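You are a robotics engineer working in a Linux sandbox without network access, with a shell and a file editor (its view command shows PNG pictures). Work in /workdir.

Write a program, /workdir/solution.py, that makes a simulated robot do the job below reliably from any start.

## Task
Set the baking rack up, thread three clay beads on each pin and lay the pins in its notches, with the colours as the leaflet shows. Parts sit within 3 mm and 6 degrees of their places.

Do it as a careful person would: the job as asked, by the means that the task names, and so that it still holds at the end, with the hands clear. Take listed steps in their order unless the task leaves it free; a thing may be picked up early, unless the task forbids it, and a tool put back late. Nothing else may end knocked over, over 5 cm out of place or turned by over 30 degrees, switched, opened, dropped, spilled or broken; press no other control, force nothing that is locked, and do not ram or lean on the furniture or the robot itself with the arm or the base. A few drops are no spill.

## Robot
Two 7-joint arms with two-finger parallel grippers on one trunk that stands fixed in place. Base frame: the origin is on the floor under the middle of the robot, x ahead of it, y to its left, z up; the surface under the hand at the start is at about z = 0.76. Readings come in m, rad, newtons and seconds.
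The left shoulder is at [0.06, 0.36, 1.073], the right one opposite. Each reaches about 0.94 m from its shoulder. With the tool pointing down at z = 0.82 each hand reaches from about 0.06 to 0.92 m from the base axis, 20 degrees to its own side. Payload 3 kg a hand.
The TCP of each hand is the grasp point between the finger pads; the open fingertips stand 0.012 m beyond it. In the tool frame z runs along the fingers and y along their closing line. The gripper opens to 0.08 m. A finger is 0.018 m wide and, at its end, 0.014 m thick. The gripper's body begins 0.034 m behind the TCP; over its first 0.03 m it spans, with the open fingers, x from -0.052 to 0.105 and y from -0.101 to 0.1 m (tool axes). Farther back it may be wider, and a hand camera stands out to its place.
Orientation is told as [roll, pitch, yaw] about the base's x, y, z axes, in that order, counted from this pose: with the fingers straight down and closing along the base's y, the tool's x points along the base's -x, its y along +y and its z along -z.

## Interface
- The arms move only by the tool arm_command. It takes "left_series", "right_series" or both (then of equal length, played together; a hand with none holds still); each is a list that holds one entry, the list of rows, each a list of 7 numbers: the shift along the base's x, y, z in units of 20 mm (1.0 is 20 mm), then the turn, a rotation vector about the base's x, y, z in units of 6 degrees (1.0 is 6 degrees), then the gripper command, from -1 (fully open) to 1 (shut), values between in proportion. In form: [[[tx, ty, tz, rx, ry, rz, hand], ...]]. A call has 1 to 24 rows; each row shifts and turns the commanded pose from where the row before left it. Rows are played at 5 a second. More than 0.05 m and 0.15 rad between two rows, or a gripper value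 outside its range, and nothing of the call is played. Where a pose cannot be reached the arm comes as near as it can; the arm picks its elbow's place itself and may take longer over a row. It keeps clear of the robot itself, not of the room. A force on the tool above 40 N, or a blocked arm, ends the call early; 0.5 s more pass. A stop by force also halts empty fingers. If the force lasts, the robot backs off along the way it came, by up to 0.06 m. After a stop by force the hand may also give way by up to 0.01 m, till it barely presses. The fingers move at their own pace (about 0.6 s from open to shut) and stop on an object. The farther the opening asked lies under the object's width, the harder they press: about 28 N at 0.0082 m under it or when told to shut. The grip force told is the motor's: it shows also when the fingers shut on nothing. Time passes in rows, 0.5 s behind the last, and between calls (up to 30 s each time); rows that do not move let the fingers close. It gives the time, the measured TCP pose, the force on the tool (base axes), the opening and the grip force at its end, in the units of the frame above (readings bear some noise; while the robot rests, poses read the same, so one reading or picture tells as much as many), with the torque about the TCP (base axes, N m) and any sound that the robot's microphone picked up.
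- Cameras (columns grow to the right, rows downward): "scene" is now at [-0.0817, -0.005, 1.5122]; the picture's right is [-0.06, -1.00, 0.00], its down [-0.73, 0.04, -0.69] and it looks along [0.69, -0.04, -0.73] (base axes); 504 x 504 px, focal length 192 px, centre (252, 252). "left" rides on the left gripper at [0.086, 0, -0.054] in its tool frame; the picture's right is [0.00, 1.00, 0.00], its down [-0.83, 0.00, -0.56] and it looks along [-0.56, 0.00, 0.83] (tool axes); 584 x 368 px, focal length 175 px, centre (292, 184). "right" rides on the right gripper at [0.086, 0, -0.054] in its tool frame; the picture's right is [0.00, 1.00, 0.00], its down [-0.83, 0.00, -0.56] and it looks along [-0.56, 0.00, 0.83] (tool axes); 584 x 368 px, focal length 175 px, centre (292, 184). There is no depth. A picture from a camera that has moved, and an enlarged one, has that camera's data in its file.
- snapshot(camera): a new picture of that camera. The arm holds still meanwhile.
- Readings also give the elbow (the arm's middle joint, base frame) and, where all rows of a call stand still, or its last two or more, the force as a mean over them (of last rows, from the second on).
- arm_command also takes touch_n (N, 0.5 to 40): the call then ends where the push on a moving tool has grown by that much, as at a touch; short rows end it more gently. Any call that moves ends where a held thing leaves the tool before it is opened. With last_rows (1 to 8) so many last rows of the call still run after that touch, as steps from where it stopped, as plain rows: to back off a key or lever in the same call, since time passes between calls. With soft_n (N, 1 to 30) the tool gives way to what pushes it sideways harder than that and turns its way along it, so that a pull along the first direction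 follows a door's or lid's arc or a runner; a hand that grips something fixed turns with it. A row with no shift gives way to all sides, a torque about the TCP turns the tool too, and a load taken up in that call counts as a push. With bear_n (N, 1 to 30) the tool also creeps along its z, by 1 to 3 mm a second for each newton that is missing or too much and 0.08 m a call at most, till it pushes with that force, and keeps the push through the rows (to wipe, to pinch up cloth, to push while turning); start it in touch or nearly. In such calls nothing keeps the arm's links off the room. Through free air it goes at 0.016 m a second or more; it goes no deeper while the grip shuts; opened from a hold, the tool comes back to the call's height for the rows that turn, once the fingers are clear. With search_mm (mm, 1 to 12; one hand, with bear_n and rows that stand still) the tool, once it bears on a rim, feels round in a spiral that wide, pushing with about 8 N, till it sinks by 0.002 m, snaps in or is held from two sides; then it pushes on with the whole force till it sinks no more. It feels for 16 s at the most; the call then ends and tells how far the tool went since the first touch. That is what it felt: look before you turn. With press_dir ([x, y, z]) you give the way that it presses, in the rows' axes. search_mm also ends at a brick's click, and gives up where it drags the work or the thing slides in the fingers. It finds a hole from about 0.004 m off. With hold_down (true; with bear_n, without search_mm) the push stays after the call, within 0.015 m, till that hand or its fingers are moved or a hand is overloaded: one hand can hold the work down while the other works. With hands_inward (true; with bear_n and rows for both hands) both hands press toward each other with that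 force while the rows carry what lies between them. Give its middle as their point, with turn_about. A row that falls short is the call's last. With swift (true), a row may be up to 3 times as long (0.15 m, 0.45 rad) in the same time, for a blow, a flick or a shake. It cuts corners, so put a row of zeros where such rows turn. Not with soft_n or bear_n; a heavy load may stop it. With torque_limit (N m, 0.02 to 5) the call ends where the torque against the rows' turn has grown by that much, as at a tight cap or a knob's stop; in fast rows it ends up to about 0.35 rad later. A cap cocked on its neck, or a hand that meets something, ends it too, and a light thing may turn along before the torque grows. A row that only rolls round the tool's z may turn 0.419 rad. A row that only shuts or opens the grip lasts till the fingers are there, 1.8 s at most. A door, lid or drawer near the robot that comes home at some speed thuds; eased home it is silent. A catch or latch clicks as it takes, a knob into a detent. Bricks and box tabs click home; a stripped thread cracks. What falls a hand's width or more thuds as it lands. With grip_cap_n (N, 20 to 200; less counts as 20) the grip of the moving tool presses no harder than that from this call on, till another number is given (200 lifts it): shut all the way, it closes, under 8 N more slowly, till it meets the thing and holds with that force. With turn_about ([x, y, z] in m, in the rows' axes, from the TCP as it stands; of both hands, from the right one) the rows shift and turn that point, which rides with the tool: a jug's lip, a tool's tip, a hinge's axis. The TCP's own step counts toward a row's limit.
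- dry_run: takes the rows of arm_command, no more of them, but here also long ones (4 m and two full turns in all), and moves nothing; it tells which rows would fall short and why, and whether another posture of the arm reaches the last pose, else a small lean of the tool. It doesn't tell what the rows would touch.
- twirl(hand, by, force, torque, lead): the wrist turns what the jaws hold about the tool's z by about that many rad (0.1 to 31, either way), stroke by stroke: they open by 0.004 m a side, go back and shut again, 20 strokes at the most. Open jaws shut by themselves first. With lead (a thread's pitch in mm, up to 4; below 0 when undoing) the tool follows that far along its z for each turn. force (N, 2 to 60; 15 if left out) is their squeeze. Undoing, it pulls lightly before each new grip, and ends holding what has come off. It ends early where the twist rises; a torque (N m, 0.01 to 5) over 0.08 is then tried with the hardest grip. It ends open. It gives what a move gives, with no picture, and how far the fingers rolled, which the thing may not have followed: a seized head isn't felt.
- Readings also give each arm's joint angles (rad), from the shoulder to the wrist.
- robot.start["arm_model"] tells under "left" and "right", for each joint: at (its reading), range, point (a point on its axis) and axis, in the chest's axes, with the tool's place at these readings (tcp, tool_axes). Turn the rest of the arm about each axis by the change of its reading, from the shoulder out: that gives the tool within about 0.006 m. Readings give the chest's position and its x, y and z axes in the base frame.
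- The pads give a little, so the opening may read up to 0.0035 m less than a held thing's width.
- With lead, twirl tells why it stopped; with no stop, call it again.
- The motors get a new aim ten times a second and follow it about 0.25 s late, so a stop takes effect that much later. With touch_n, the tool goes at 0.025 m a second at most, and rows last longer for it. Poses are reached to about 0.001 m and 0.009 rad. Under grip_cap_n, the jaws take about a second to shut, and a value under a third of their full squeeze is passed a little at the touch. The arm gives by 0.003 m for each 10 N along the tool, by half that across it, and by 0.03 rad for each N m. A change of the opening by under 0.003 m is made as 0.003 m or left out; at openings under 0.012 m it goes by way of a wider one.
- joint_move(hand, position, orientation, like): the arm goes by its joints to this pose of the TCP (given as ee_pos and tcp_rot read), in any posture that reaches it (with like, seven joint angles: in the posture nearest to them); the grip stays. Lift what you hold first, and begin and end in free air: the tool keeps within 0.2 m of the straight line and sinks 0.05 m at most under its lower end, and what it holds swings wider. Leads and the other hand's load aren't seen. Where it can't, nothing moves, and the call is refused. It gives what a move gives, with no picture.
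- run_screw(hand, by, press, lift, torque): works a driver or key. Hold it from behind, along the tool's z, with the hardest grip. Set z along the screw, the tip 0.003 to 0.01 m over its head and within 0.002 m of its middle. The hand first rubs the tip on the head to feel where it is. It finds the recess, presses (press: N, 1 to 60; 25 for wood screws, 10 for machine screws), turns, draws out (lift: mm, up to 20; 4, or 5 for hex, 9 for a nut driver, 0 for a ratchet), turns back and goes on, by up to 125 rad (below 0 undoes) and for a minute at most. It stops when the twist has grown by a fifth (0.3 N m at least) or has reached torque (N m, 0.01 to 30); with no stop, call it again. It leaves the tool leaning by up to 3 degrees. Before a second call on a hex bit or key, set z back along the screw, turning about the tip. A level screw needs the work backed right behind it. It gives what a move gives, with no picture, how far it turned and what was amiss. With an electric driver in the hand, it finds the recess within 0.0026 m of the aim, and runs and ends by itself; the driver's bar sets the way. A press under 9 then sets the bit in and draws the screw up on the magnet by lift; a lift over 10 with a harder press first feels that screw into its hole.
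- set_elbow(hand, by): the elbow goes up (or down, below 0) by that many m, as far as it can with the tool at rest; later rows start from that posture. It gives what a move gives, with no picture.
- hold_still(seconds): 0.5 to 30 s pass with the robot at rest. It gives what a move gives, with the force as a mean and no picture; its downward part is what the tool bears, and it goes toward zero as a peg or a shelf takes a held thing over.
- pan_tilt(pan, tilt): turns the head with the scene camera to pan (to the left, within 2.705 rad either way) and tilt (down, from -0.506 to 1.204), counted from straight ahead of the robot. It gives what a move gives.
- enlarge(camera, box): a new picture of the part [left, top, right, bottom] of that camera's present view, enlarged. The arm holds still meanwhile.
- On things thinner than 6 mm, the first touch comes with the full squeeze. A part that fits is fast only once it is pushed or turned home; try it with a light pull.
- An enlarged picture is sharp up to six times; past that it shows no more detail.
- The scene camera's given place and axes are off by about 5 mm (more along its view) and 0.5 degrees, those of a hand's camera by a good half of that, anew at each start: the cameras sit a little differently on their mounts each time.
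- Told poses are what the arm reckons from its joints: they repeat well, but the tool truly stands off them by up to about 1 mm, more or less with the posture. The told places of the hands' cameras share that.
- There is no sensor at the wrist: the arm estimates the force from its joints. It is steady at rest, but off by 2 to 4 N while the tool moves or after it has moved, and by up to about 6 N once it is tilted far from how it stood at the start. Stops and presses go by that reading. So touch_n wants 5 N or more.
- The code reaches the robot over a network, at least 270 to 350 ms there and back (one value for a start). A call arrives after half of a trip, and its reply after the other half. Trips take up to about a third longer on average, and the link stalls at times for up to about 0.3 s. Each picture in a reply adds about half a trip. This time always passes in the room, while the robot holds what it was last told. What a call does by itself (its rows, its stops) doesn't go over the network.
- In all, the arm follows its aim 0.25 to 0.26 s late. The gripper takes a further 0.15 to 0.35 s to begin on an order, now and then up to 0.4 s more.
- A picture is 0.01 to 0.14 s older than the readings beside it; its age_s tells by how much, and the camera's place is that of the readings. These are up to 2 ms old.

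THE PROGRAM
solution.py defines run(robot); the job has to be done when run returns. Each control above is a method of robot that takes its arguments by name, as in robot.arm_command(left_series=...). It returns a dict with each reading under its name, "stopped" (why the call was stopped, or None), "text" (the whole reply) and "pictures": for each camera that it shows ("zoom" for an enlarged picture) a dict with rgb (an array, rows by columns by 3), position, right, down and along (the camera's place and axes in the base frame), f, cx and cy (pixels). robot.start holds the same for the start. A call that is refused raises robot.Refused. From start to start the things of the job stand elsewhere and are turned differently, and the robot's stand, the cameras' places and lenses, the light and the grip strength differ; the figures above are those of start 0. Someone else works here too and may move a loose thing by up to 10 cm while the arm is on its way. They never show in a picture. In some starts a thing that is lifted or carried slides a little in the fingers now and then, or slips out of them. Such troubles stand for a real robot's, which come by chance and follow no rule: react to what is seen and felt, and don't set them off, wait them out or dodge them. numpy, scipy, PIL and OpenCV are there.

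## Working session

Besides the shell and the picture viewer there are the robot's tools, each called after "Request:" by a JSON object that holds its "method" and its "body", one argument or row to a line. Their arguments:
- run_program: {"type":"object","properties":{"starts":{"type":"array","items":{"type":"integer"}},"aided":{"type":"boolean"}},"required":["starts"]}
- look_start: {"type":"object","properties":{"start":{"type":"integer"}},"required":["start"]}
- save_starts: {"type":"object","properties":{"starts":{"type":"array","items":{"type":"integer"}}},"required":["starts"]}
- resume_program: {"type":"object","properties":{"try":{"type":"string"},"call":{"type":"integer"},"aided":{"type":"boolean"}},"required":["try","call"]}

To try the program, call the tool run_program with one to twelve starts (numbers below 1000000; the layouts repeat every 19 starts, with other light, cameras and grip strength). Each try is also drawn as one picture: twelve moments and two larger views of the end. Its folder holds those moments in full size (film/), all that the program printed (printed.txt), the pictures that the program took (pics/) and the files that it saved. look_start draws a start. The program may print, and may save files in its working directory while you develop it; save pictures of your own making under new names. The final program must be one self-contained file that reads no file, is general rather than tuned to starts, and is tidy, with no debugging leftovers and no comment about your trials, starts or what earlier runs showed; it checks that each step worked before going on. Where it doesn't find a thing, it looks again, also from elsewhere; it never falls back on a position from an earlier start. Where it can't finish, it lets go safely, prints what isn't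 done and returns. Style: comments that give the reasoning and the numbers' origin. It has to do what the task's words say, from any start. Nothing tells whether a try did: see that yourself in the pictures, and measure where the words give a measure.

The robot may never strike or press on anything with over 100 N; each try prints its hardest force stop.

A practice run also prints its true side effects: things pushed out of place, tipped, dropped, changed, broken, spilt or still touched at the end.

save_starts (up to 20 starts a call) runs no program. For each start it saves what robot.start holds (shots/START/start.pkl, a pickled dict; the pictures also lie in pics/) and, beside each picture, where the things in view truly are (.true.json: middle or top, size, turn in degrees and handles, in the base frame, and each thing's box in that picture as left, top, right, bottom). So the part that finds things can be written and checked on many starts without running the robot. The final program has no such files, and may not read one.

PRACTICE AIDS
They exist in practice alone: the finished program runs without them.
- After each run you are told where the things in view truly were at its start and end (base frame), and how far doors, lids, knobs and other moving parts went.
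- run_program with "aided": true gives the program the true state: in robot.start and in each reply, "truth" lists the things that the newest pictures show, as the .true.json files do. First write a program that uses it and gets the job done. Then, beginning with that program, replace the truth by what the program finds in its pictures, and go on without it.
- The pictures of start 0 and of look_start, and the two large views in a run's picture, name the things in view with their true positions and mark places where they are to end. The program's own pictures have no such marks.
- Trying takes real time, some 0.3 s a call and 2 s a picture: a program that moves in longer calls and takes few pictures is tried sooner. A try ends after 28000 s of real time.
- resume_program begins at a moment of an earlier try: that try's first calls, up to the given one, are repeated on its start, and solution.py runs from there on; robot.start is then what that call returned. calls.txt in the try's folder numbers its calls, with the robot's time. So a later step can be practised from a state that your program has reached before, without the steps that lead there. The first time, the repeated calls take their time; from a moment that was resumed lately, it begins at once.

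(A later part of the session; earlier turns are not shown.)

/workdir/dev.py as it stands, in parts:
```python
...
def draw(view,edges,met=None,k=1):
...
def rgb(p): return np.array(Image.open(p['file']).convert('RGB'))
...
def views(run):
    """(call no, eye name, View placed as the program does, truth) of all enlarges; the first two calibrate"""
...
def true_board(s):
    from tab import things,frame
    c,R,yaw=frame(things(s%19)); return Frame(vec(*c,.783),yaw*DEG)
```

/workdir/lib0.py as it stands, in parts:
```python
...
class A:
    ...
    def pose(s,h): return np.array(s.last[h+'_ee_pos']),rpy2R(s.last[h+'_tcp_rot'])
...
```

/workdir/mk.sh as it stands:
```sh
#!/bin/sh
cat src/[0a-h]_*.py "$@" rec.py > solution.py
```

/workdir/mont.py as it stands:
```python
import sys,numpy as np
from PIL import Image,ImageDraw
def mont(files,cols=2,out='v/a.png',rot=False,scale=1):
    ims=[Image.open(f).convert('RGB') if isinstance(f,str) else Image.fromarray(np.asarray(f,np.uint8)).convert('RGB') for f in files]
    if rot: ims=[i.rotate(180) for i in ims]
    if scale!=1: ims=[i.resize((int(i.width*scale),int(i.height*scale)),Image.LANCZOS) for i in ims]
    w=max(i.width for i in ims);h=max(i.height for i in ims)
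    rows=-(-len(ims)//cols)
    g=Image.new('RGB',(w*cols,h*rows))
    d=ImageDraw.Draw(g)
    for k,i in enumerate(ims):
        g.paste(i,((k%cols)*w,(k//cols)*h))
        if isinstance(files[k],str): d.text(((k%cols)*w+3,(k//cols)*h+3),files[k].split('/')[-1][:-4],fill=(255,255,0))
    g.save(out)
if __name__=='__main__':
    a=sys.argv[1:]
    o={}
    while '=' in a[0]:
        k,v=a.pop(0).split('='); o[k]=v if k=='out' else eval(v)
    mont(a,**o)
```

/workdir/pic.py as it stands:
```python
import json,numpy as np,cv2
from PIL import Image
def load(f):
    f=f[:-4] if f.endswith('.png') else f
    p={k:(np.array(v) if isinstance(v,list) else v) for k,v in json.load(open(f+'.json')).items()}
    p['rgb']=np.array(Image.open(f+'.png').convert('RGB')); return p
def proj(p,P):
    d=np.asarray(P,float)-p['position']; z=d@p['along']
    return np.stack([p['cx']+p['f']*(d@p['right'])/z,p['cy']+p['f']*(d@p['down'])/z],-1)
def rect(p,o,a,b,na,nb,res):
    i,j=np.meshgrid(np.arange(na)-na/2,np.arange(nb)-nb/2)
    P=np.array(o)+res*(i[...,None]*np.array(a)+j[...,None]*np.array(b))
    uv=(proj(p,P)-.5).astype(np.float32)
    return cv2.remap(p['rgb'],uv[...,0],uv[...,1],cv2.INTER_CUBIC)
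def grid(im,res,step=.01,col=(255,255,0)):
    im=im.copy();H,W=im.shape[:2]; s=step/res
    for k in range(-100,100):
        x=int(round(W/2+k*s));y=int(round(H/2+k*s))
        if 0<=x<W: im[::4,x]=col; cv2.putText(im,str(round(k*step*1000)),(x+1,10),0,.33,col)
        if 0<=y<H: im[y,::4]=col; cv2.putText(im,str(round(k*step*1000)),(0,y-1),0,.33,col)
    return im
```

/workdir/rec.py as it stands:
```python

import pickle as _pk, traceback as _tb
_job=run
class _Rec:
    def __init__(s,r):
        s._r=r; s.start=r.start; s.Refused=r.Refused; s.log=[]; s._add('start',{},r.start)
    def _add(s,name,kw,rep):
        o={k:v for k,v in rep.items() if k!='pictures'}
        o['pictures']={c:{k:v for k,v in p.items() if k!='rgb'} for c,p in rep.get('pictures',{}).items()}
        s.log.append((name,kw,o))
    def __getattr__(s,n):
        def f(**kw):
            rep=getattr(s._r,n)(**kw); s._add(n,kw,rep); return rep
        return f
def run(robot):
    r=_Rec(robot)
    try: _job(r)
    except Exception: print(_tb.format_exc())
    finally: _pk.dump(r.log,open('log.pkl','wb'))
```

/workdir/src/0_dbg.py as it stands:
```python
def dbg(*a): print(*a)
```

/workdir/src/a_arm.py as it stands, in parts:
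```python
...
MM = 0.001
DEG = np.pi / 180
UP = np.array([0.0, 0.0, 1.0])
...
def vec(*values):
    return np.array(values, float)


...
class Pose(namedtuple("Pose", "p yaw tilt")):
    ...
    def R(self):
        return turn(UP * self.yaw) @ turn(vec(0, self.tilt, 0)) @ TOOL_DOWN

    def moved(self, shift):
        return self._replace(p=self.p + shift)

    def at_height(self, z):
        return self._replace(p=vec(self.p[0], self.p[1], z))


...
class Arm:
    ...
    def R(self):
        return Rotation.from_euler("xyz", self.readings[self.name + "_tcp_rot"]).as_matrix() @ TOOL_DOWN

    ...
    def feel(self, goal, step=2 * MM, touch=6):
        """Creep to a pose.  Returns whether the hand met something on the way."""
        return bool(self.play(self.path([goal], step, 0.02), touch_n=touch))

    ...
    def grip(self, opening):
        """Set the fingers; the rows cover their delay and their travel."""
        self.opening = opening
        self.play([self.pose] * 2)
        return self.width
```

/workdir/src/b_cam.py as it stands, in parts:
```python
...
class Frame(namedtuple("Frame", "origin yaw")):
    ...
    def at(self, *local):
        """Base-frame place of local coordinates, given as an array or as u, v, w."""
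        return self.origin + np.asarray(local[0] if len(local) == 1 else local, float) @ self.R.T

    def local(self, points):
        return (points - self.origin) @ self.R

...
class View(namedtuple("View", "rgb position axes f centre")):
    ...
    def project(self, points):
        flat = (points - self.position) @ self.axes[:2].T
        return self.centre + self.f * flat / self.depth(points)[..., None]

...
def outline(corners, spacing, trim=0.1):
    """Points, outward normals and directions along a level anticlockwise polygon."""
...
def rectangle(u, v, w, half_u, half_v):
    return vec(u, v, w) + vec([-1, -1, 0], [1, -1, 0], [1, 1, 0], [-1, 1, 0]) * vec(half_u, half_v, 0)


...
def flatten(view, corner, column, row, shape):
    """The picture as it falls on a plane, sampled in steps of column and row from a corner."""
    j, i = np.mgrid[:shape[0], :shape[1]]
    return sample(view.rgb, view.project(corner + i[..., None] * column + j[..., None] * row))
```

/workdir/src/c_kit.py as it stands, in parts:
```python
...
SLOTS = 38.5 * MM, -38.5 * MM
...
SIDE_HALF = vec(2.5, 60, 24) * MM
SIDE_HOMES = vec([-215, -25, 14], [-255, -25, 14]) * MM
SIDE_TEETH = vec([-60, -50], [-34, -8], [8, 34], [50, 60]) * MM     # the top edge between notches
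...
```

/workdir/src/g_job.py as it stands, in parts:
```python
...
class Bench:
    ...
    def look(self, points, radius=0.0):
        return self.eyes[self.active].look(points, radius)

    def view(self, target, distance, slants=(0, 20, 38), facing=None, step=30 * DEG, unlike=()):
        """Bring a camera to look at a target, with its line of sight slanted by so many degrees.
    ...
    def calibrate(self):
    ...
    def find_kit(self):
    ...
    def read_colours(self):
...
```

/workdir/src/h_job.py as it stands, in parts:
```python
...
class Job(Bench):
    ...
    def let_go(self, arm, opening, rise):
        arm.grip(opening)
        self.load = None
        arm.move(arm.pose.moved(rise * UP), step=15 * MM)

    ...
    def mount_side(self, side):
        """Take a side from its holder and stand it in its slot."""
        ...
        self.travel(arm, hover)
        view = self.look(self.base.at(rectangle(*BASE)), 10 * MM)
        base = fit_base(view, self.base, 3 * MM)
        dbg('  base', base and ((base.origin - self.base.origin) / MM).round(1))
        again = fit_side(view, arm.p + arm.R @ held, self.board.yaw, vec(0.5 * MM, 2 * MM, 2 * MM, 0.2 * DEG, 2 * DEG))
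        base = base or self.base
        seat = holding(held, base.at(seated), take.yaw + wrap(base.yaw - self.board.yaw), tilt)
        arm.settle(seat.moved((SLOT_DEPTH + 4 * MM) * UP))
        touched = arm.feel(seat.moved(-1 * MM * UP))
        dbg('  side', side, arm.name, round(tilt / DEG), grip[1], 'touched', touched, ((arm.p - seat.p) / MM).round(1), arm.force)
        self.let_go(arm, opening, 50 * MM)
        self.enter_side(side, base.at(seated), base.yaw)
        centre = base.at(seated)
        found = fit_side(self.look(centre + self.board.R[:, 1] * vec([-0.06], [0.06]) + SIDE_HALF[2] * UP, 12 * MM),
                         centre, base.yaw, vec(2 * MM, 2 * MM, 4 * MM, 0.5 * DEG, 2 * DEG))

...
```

View /workdir/runs/017_start1/film.png

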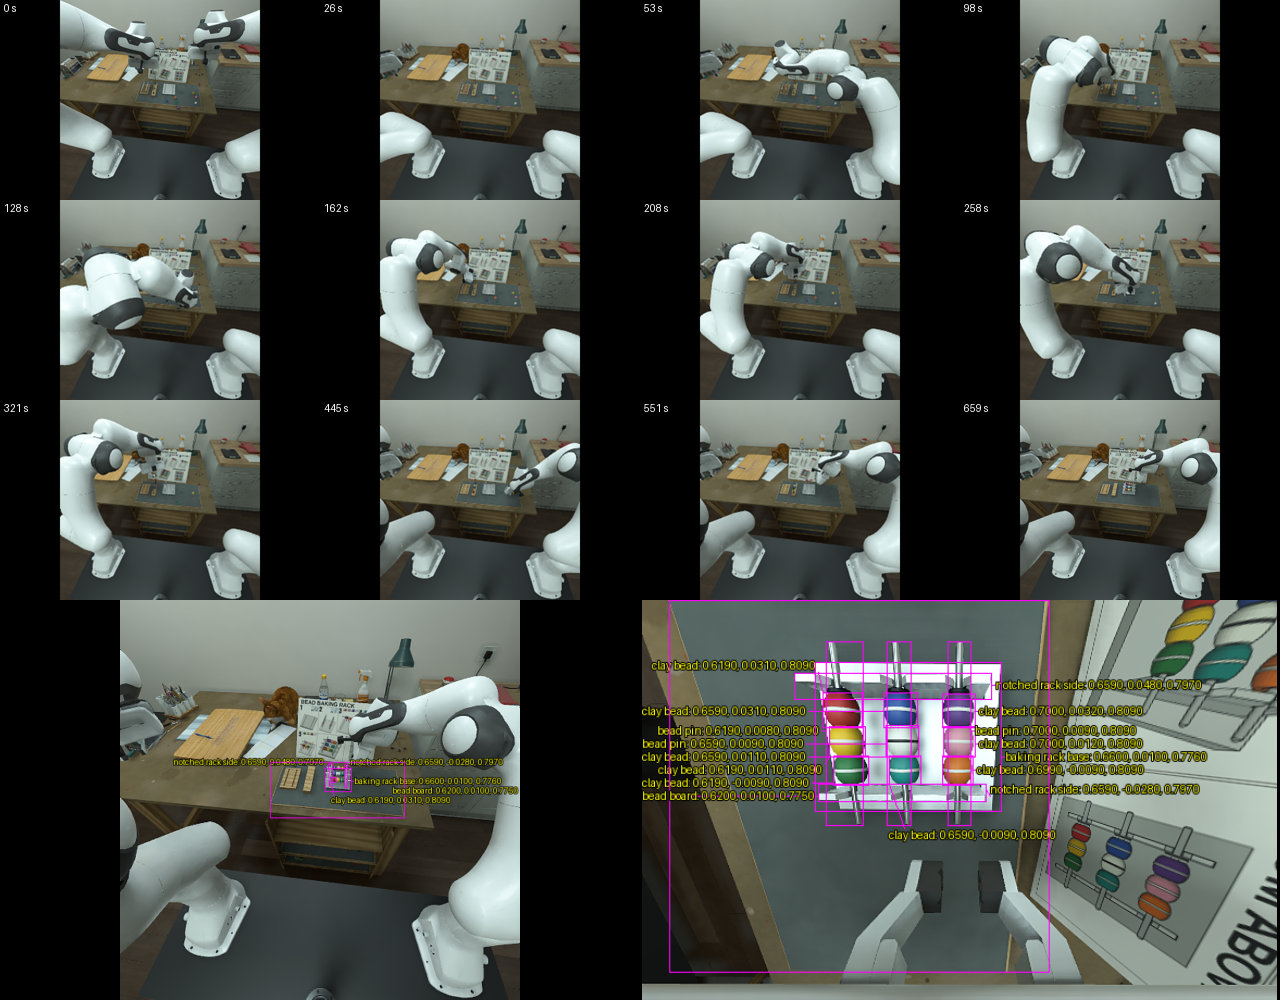

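```bash
cd /workdir && head -62 runs/017_start1/printed.txt; ls runs/017_start1 runs/017_start1/film
```

```text
   side fit [ 0.3 -0.2  0.2  1.5 -0.1] 0.78
  base [-0.4 -0.6 -0.4]
   side fit [ 0.5  3.7 -2.3  3.  -0.5] 0.41
  side 0 left 0 0.032 touched True [0.3 0.4 8.7] [0.  1.3 0.4]
   side fit [-0.   0.6 -2.8 -1.7 71.6] 0.62
   side fit [ 0.2 -0.2 -0.4  2.1  0.1] 0.87
  base [-0.2 -0.7  0.2]
   side fit [-0.2  1.5  0.6  0.5 -8. ] 0.42
  side 1 left 0 0.0075 touched True [0.4 0.2 8.4] [ 0.  -1.1  1.8]
   side fit [-0.3 -0.2 -2.2 -4.6 -2.5] 0.61
   bead fit [0.8 2.  0.3 0.4 0.3 0.4 1.9] 1.0
bead 1 of the far pin left tilt 35 open 0.04
   bead fit [0.4 2.  0.3 0.5 0.5 0.3 2. ] 1.0
   pin fit [-0.1 -0.1 -0.2 -0.6 -0. ] [1.   0.5  0.88 0.58]
   bead fit [1.8 1.8 0.4 0.4] 0.86
  in hand [-0.5  0.   0.4] [-0.1 -0.   0.1]
  thread tilt -55 touched False [ 0.3 -0.4  0.1] [-1.   1.2  1.8]
   bead fit [1.8] 0.78
   bead fit [1.9 0.5 0.3 0.5 0.8 0.5 0.4] 0.94
bead 2 of the far pin left tilt -15 open 0.04
   bead fit [1.9 0.3 0.5 1.  1.  0.6 0.4] 0.93
   pin fit [ 0.3 -0.4 -0.9 -0.1 -1.1] [1.   0.5  0.96 0.5 ]
   bead fit [1.8 1.  0.4 1.8] 0.83
  in hand [ 0.1 -0.  -0.2] [-0.3  0.4  0.1]
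  thread tilt -16 touched False [-0.6 -0.2  0.1] [ 0.5 -1.2  0.2]
   bead fit [1.9] 0.89
   bead fit [1.7 0.6 0.6 0.6 0.6 0.5 0.5] 0.82
bead 3 of the far pin left tilt 0 open 0.04
   bead fit [2.  1.  1.1 1.1 0.4 0.4 0.5] 0.97
   pin fit [ 0.4 -0.4 -0.5  0.3 -0.7] [0.96 0.75 0.83 0.92]
   bead fit [1.9 1.9 0.4 1.9] 0.92
  in hand [-0.8  0.   0.4] [0.2 0.1 0. ]
  thread tilt 0 touched False [0.1 0.2 0.3] [-0.4  2.   1.6]
   bead fit [1.9] 0.89
   bead fit [1.5 0.5 0.5 0.6 0.5 0.4 0.4] 0.61
bead 1 of the middle pin left tilt 0 open 0.04
   bead fit [1.9 1.  0.9 0.7 0.5 0.4 0.4] 0.94
   pin fit [ 0.2 -0.6 -0.9 -0.2 -0.4] [0.88 0.58 1.   0.67]
   bead fit [1.9 1.9 0.5 1.4] 0.89
  in hand [-0.4  0.   0.2] [ 0.3 -0.  -0. ]
  thread tilt 0 touched False [-0.1  0.9  0.4] [1.  0.8 1.6]
   bead fit [1.9] 0.86
   bead fit [1.7 0.4 0.5 0.5 0.4 0.5 0.3] 0.75
bead 2 of the middle pin left tilt 0 open 0.04
   bead fit [2.  0.5 0.5 0.7 0.5 0.5 0.5] 0.97
   pin fit [-0.6 -0.3 -1.  -0.7 -0. ] [0.83 0.5  1.   0.83]
   bead fit [1.5 1.5 0.7 0.9] 0.71
  in hand [0.  0.  0.2] [ 0.7 -0.2  0. ]
  thread tilt 1 touched False [0.2 0.8 1. ] [1.1 0.6 0. ]
   bead fit [1.6] 0.75
   bead fit [1.  0.5 0.6 0.5 0.5 0.4 0.3] 0.5
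bead 3 of the middle pin left tilt 0 open 0.04
   bead fit [1.9 1.  1.  0.4 0.5 0.4 0.6] 0.89
   pin fit [-0.2 -0.2 -0.4 -0.4  0.2] [0.88 0.33 1.   0.67]
   bead fit [1.8 1.8 1.8 0.4] 0.92
  in hand [0.1 0.  2.3] [ 0.4 -0.1 -0. ]
  thread tilt 0 touched False [-0.5  0.6  1. ] [ 1.5 -0.8  0.1]
   bead fit [1.8] 0.89
   bead fit [1.4 0.6 0.5 0.4 0.4 0.5 0.5] 0.61
bead 1 of the near pin right tilt 0 open 0.04
   bead fit [1.9 0.6 0.4 0.5 0.4 0.5 0.9] 0.89
   pin fit [ 0.2 -0.   0.2  0.1  0.1] [0.83 0.5  0.88 0.92]
runs/017_start1:
calls.txt
film
film.png
log.pkl
pics
printed.txt
solution.py

runs/017_start1/film:
00_0s.png
01_26s.png
02_53s.png
03_98s.png
04_128s.png
05_162s.png
06_208s.png
07_258s.png
08_321s.png
09_445s.png
10_551s.png
11_659s.png
```

```bash
cd /workdir && cat > t1.py <<'E'
from dev import *
S=views('runs/017_start1')
B=true_board(1)
ims=[]
def pts(c):
    hu,hv,hw=SIDE_HALF
    teeth=[outline(rectangle(0,(a+b)/2,hw,hu,(b-a)/2),2*MM,0.0)[0] for a,b in SIDE_TEETH]
    up=[(su*hu,sv*hv,w) for su in (-1,1) for sv in (-1,1) for w in np.arange(-24,24,2)*MM]
    return B.at(c+np.concatenate(teeth+[np.array(up)]))
for k,c in ((11,SIDE_HOMES[0]),(13,vec(SLOTS[0],0,.014)),(14,SIDE_HOMES[1]),(16,vec(SLOTS[1],0,.014))):
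    s=S[k]; print(k,s.i,s.p,s.view.f)
    P=s.view.project(pts(c)); im=draw(s.view,[P],None,3); m=(P.mean(0)*3).astype(int)
    ims.append(im[:,max(m[0]-220,0):m[0]+220])
mont(ims,4,rot=True)
E
python t1.py | cut -c1-300
```

```text
11 28 [0.6656 0.2246 0.8503] 228.3
13 40 [ 0.6915 -0.03    0.861 ] 246.4
14 42 [0.6416 0.2647 0.8531] 303.4
16 58 [0.6677 0.0481 0.8611] 313.1
```

View /workdir/v/a.png

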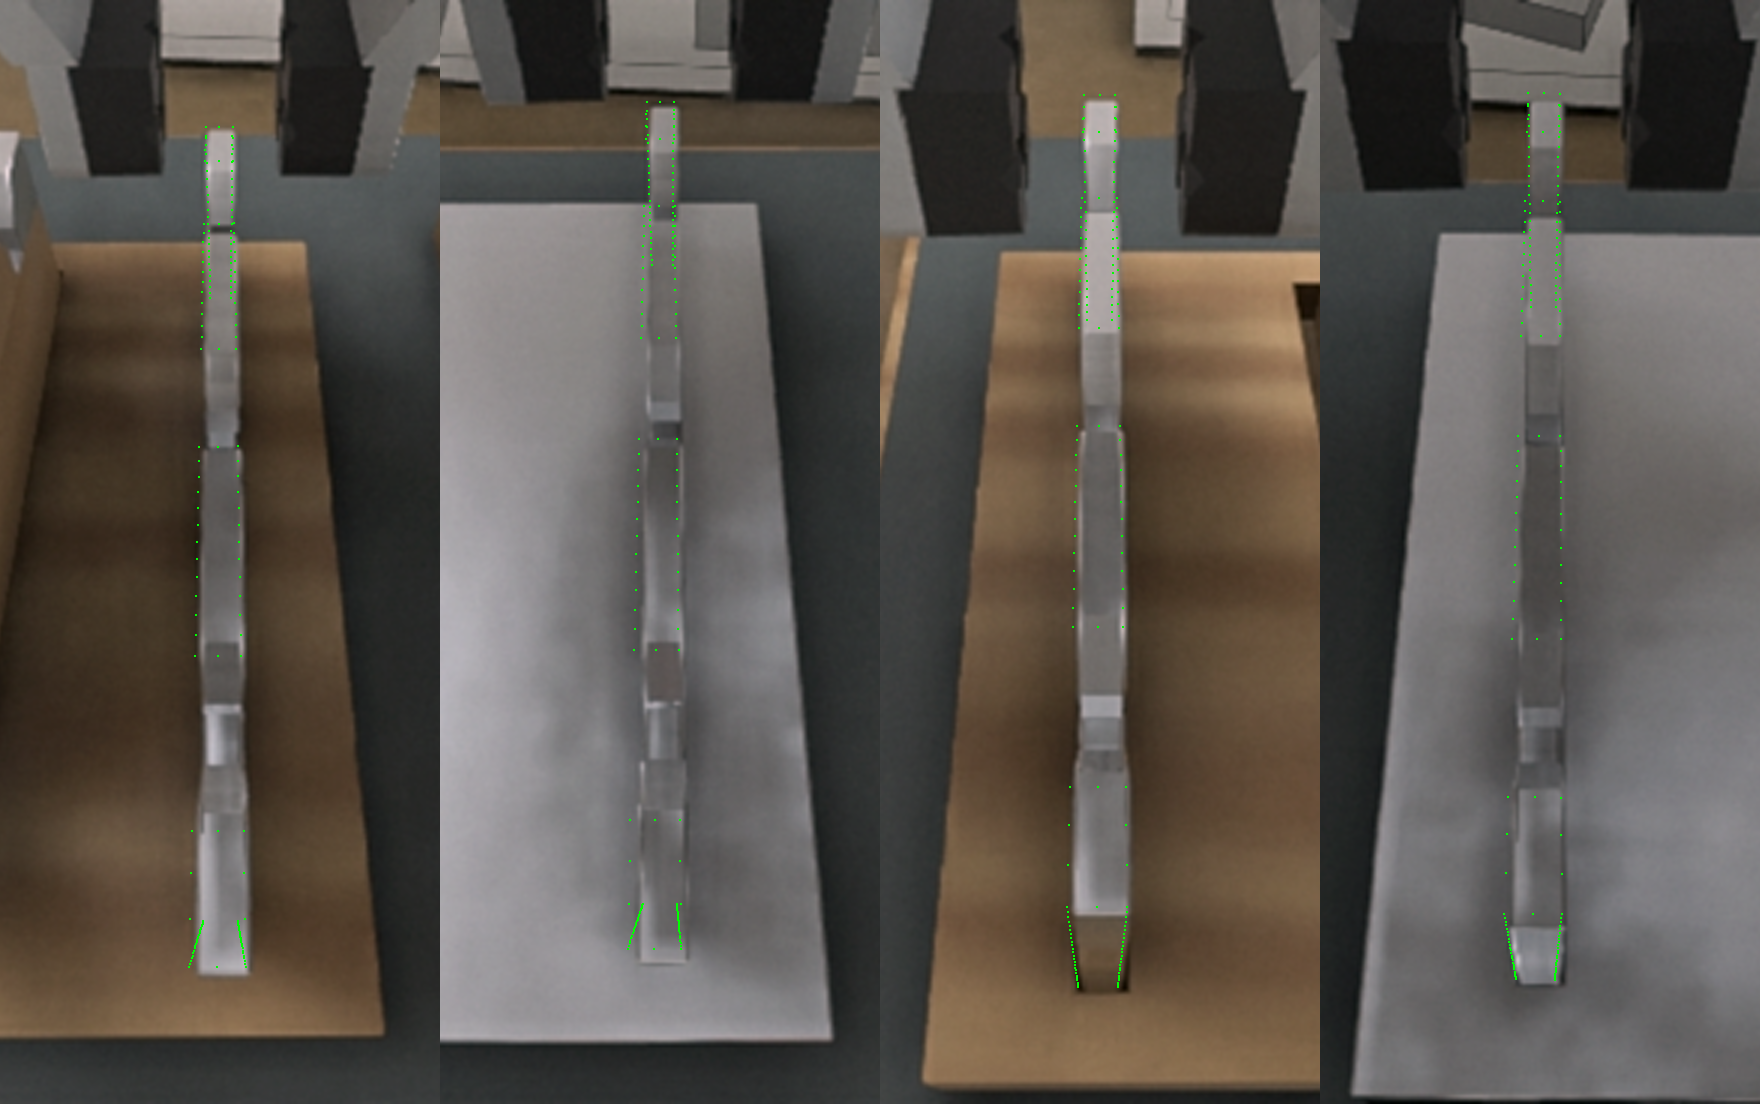

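```bash
cd /workdir && python - <<'E'
p='src/h_job.py'; s=open(p).read()
a=s.index("        touched = arm.feel(seat.moved(-1 * MM * UP))"); b=s.index("        self.let_go(arm, opening, 50 * MM)\n        self.enter_side")
s=s[:a]+'''        # The slot's bevel pushes the hand aside; going on from where it stopped follows the bevel.
        for _ in range(5):
            before = arm.p[2]
            touched = arm.feel(arm.pose.at_height(seat.p[2] - 1.5 * MM), touch=8)
            dbg('  side', side, arm.name, round(tilt / DEG), grip[1], 'touched', touched, (base.local(arm.p) - base.local(seat.p)).round(4) / MM, arm.force)
            if not touched or before - arm.p[2] < 0.4 * MM or arm.p[2] < seat.p[2] + 1 * MM:
                break
'''+s[b:]
open(p,'w').write(s)
E
cat > x_side.py <<'E'

def run(robot):
    j=Job(robot); j.calibrate(); j.find_kit(); j.read_colours()
    for side in range(2):
        j.mount_side(side)
        c=j.base.at(SLOTS[side],0,0.03)
        for f in (0,np.pi):
            for sl in (55,40):
                try:
                    j.view(c,0.15,(sl,),j.base.yaw+f,2*np.pi); j.look(j.base.at(rectangle(SLOTS[side],0,0.035,0.003,0.06)),12*MM); print(side,f,sl,j.active.name)
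                except Trouble as t: print(side,f,sl,t)
E
./mk.sh x_side.py
```

```text
(no output)
```

Request:
{"method": "run_program", "body": {
  "starts": [1,3],
  "aided": true
}}

```text
start 1: the program ran to its end; ended at 43 s after 20 calls; force stops 0; side effects: none; picture: runs/018_start1/film.png
truly, at the start (base frame, m): notched rack side middle [0.635, 0.265, 0.797], turned -90.0 degrees; notched rack side middle [0.635, 0.225, 0.797], turned -90.0 degrees; bead pin middle [0.57, 0.15, 0.835], turned -90.0 degrees; clay bead middle [0.448, -0.086, 0.77], turned 68.0 degrees; clay bead middle [0.583, -0.247, 0.779], turned -13.0 degrees; clay bead middle [0.553, -0.056, 0.779], turned 36.0 degrees; bead pin middle [0.635, 0.15, 0.835], turned -90.0 degrees; clay bead middle [0.506, 0.018, 0.779], turned -9.0 degrees; clay bead middle [0.509, -0.236, 0.779], turned 46.0 degrees; clay bead middle [0.508, -0.068, 0.779], turned -38.0 degrees; bead pin middle [0.7, 0.15, 0.835], turned -90.0 degrees; clay bead middle [0.776, -0.299, 0.77], turned -49.0 degrees; clay bead middle [0.631, -0.224, 0.779], turned -76.0 degrees; clay bead middle [0.635, -0.113, 0.779], turned 73.0 degrees; bead board middle [0.62, 0.01, 0.775], turned -90.0 degrees; baking rack base middle [0.66, 0.01, 0.776], turned -90.0 degrees
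truly, at the end (base frame, m): notched rack side middle [0.635, 0.265, 0.797], turned -90.0 degrees; notched rack side middle [0.638, 0.225, 0.802], turned -90.0 degrees; bead pin middle [0.57, 0.15, 0.835], turned -90.0 degrees; clay bead middle [0.448, -0.086, 0.77], turned 68.0 degrees; clay bead middle [0.583, -0.247, 0.779], turned -13.0 degrees; clay bead middle [0.553, -0.056, 0.779], turned 36.0 degrees; bead pin middle [0.635, 0.15, 0.835], turned -90.0 degrees; clay bead middle [0.506, 0.018, 0.779], turned -9.0 degrees; clay bead middle [0.509, -0.236, 0.779], turned 46.0 degrees; clay bead middle [0.508, -0.068, 0.779], turned -38.0 degrees; bead pin middle [0.7, 0.15, 0.835], turned -90.0 degrees; clay bead middle [0.776, -0.299, 0.77], turned -49.0 degrees; clay bead middle [0.631, -0.224, 0.779], turned -76.0 degrees; clay bead middle [0.635, -0.113, 0.779], turned 73.0 degrees; bead board middle [0.62, 0.01, 0.775], turned -90.0 degrees; baking rack base middle [0.66, 0.01, 0.776], turned -90.0 degrees
   side fit [0.6 0.6 0.5 1.7 0.3] 0.81
Traceback (most recent call last):
  File "solution.py", line 1569, in run
    try: _job(r)
         ~~~~^^^
  File "solution.py", line 1546, in run
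    j.mount_side(side)
    ~~~~~~~~~~~~^^^^^^
  File "solution.py", line 1247, in mount_side
    self.travel(arm, hover)
    ~~~~~~~~~~~^^^^^^^^^^^^
  File "solution.py", line 996, in travel
    arm.move(*self.room.route(arm, pose, self.load))
    ~~~~~~~~^^^^^^^^^^^^^^^^^^^^^^^^^^^^^^^^^^^^^^^^
  File "solution.py", line 216, in move
    raise Trouble(f"the {self.name} hand stopped: {stopped}")
<run_path>.Trouble: the left hand stopped: stopped in row 3 (left hand): the held thing left the tool; the commanded pose is now the measured one

start 3: the program ran to its end; ended at 83 s after 38 calls; force stops 0; side effects: none; picture: runs/018_start3/film.png
truly, at the start (base frame, m): notched rack side middle [0.884, 0.198, 0.797], turned -135.0 degrees; notched rack side middle [0.856, 0.17, 0.797], turned -135.0 degrees; bead pin middle [0.757, 0.163, 0.835], turned -135.0 degrees; clay bead middle [0.797, 0.171, 0.779], turned 51.0 degrees; clay bead middle [0.622, 0.05, 0.779], turned 28.0 degrees; clay bead middle [0.359, -0.135, 0.77], turned 168.0 degrees; bead pin middle [0.803, 0.117, 0.835], turned -135.0 degrees; clay bead middle [0.487, -0.237, 0.77], turned -97.0 degrees; clay bead middle [0.405, -0.013, 0.77], turned 55.0 degrees; clay bead middle [0.535, -0.073, 0.779], turned -9.0 degrees; bead pin middle [0.849, 0.071, 0.835], turned -135.0 degrees; clay bead middle [0.71, 0.129, 0.779], turned 24.0 degrees; clay bead middle [0.518, 0.101, 0.77], turned -168.0 degrees; clay bead middle [0.541, 0.036, 0.779], turned -5.0 degrees; baking rack base middle [0.721, 0.0, 0.776], turned -135.0 degrees; bead rack leaflet middle [0.867, -0.204, 0.893], turned -132.0 degrees
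truly, at the end (base frame, m): notched rack side middle [0.884, 0.198, 0.797], turned -135.0 degrees; notched rack side middle [0.694, -0.027, 0.797], turned -135.0 degrees; bead pin middle [0.757, 0.163, 0.835], turned -135.0 degrees; clay bead middle [0.797, 0.171, 0.779], turned 51.0 degrees; clay bead middle [0.622, 0.05, 0.779], turned 28.0 degrees; clay bead middle [0.359, -0.135, 0.77], turned 168.0 degrees; bead pin middle [0.803, 0.117, 0.835], turned -135.0 degrees; clay bead middle [0.487, -0.237, 0.77], turned -97.0 degrees; clay bead middle [0.405, -0.013, 0.77], turned 55.0 degrees; clay bead middle [0.535, -0.073, 0.779], turned -9.0 degrees; bead pin middle [0.849, 0.071, 0.835], turned -135.0 degrees; clay bead middle [0.71, 0.129, 0.779], turned 24.0 degrees; clay bead middle [0.518, 0.101, 0.77], turned -168.0 degrees; clay bead middle [0.541, 0.036, 0.779], turned -5.0 degrees; baking rack base middle [0.721, 0.0, 0.776], turned -135.0 degrees; bead board middle [0.693, 0.028, 0.775], turned -135.0 degrees
   side fit [-0.   1.4 -0.8  1.3 -0.4] 0.83
  base [ 0.1 -0.1  0.5]
   side fit [ 0.1 -0.3  1.1 -0.2 -0.8] 0.3
  side 0 left 0 -0.032 touched False [ 0.2  0.3 -1.2] [1.4 1.  0.8]
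   side fit [ 0.1  1.5 -1.8  2.9  5.8] 0.66
0 0 55 left
0 0 40 left
0 3.141592653589793 55 right
0 3.141592653589793 40 right
Traceback (most recent call last):
  File "solution.py", line 1569, in run
    try: _job(r)
         ~~~~^^^
  File "solution.py", line 1546, in run
    j.mount_side(side)
    ~~~~~~~~~~~~^^^^^^
  File "solution.py", line 1231, in mount_side
    raise Trouble("no hand can carry a side to its slot")
<run_path>.Trouble: no hand can carry a side to its slot
```

```bash
cd /workdir && cat > t_log.py <<'E'
import sys,pickle,numpy as np
np.set_printoptions(suppress=True,linewidth=200)
run,a,b=sys.argv[1],int(sys.argv[2]),int(sys.argv[3])
log=pickle.load(open(run+'/log.pkl','rb')); h='left'
for i,(n,kw,r) in enumerate(log):
    if 'right_series' in kw: h='right'
    if 'left_series' in kw: h='left'
    if not a<=i<=b: continue
    if n=='arm_command':
        rows=np.array(kw[h+'_series'][0])
        print(i,'t%.1f'%r['time_s'],h[0],len(rows),'d',(rows[:,:3].sum(0)*20).round(1),'g%.2f'%rows[-1,6],kw.get('touch_n',''),'p',np.round(r[h+'_ee_pos'],4),'w',r[h+'_gripper_width'],r[h+'_gripper_force'],'F',r[h+'_wrist_force'],(r['stopped'] or '')[:70],r.get('sound',''))
    else: print(i,n,kw.get('camera',''))
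E
python t_log.py runs/018_start1 12 30; python - <<'E'
import pickle
log=pickle.load(open('/workdir/runs/018_start1/log.pkl','rb'))
r=log[-1][2]; print(r.keys()); print(r['text']); print([t for t in r['truth'] if 'side' in t['name']])
E
```

```text
12 enlarge left
13 t30.3 l 2 d [ 1.1 -0.3  0. ] g0.60  p [0.6665 0.225  0.8522] w 0.0157 0.1 F [-0.5, -0.9, 0.7]  
14 t33.8 l 13 d [  0.    0.  -49.5] g0.60 8 p [0.6669 0.2249 0.8034] w 0.0157 0.0 F [1.0, -1.5, -0.5]  
15 t35.0 l 2 d [-0.4 -0.1 -0.6] g0.60  p [0.6659 0.225  0.8018] w 0.0157 0.0 F [0.0, -1.6, 0.1]  
16 t36.2 l 2 d [ 0.6 -0.2  1. ] g0.60  p [0.6661 0.2252 0.803 ] w 0.0157 0.0 F [0.3, -0.6, 0.1]  
17 t37.4 l 2 d [ 0.4 -0.4 -0.2] g0.60  p [0.6672 0.2244 0.8029] w 0.0157 0.0 F [-0.2, -1.2, -0.4]  
18 t39.0 l 2 d [0. 0. 0.] g1.00  p [0.6672 0.2248 0.803 ] w 0.0049 36.0 F [0.5, 0.4, -0.4]  
19 t41.3 l 7 d [ 0.  0. 20.] g1.00  p [0.6667 0.2245 0.8222] w 0.0049 36.3 F [0.5, -0.5, 0.3]  
20 t42.9 l 16 d [  25.4 -253.     4.6] g1.00  p [0.6665 0.224  0.9262] w 0.0 27.9 F [1.4, -0.8, 0.9] stopped in row 3 (left hand): the held thing left the tool; the comman 
dict_keys(['stopped', 'text', 'time_s', 'left_ee_pos', 'left_tcp_rot', 'left_wrist_force', 'left_wrist_torque', 'left_gripper_width', 'left_gripper_force', 'left_joint angles', 'left_elbow', 'right_ee_pos', 'right_tcp_rot', 'right_wrist_force', 'right_wrist_torque', 'right_gripper_width', 'right_gripper_force', 'right_joint angles', 'right_elbow', "left joints allow a turn about the tool's z of", 'chest position', 'chest axes', 'head pan, tilt', 'stopped in row 3 (left hand)', 'truth', 'pictures'])
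time_s: 42.9
left_ee_pos: [0.6665, 0.224, 0.9262]
left_tcp_rot: [-0.007, -0.002, 0.007]
left_wrist_force: [1.4, -0.8, 0.9]
left_wrist_torque: [0.17, 0.04, 0.04]
left_gripper_width: 0.0
left_gripper_force: 27.9
left_joint angles: [0.232, 0.387, -0.014, 1.934, 0.016, 0.817, 0.216]
left_elbow: [0.2511, 0.316, 1.334]
right_ee_pos: [0.3125, -0.5724, 1.1524]
right_tcp_rot: [0.002, 0.0, -0.696]
right_wrist_force: [-1.8, 0.8, 0.8]
right_wrist_torque: [0.02, -0.28, -0.18]
right_gripper_width: 0.0801
right_gripper_force: 0.0
right_joint angles: [-0.271, -0.784, -0.328, 2.519, -0.232, 1.382, 0.232]
right_elbow: [-0.109, -0.341, 1.3519]
left joints allow a turn about the tool's z of: [4.363, -2.443]
chest position: [-0.0002, -0.0001, 1.073]
chest axes: [[1.0, 0.0, 0.0001], [0.0, 1.0, 0.0001], [-0.0001, -0.0001, 1.0]]
head pan, tilt: [0.117, 0.878]
stopped in row 3 (left hand): the held thing left the tool; the commanded pose is now the measured one
[{'name': 'notched rack side', 'centre': [0.635, 0.265, 0.797], 'size': [0.005, 0.12, 0.048], 'yaw': -90.0, 'tilt': 0, 'foot_top_z': [0.773, 0.821]}, {'name': 'notched rack side', 'centre': [0.638, 0.225, 0.802], 'size': [0.005, 0.12, 0.048], 'yaw': -90.0, 'tilt': 5, 'foot_top_z': [0.773, 0.831]}]
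```

View /workdir/runs/018_start1/film.png

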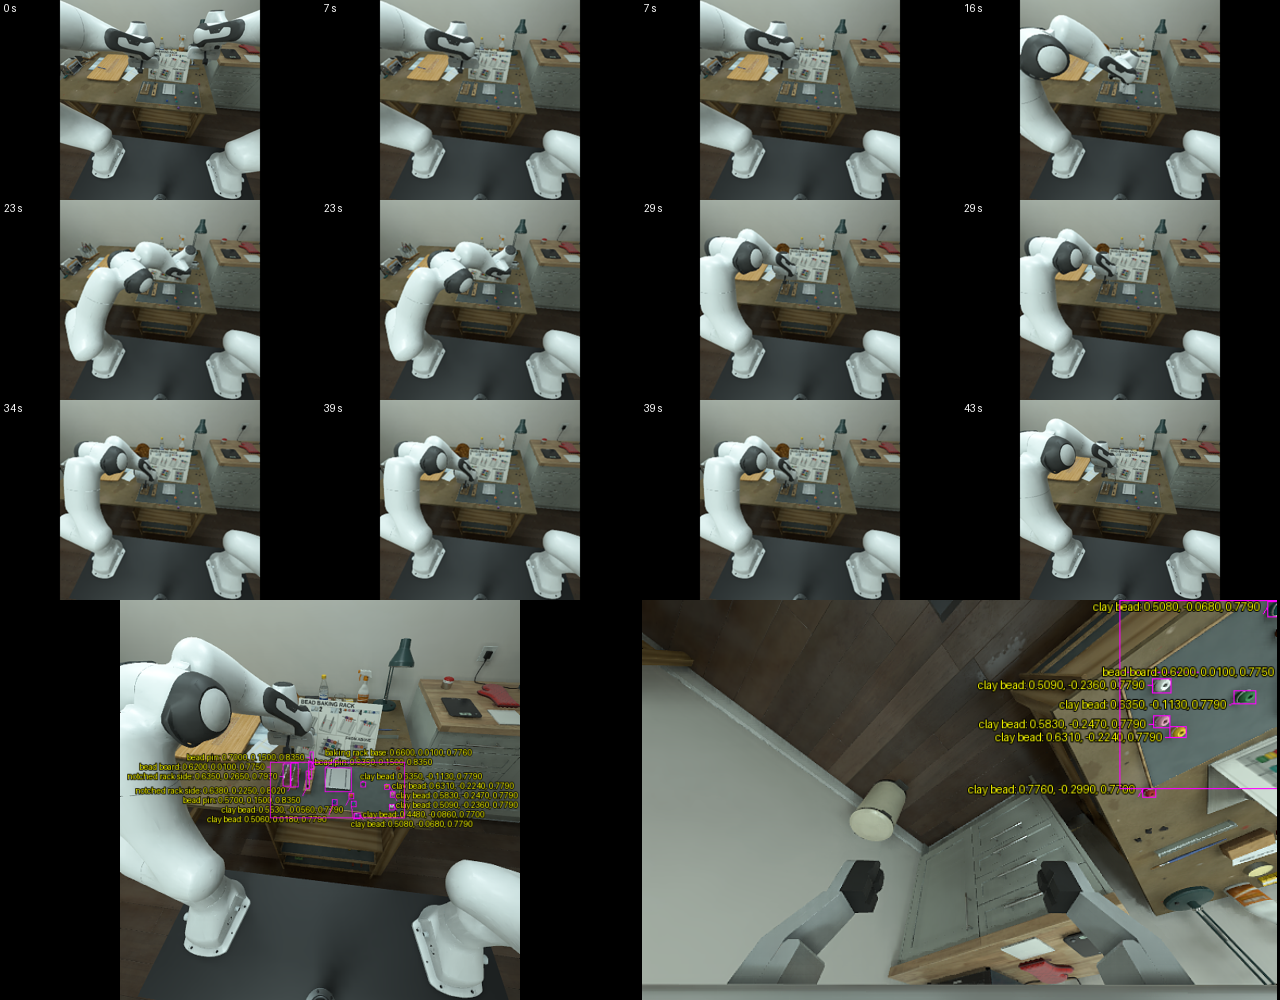

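```bash
cd /workdir && cat > t1.py <<'E'
from dev import *
S=views('runs/018_start3')
B=true_board(3)
ims=[s.view.rgb[::-1,::-1] for s in S[-4:]]
for s in (S[-4],S[-2]):
    sg=np.sign(B.local(s.view.position)[0]-SLOTS[0])
    im=flatten(s.view,B.at(SLOTS[0]+sg*.0025,-.073,.05),B.R[:,1]*.00025,-UP*.00025,(240,584)); im=np.nan_to_num(im)
    for v in (-60,-42,0,42,60): im[:,int((73+v)*4)][::4]=(0,255,0)
    for w in (0,24,38): im[int((50-w)*4)][::4]=(0,255,0)
    ims.append(im)
mont(ims,2,scale=1.4)
E
python t1.py | cut -c1-300
```

```text
(no output)
```

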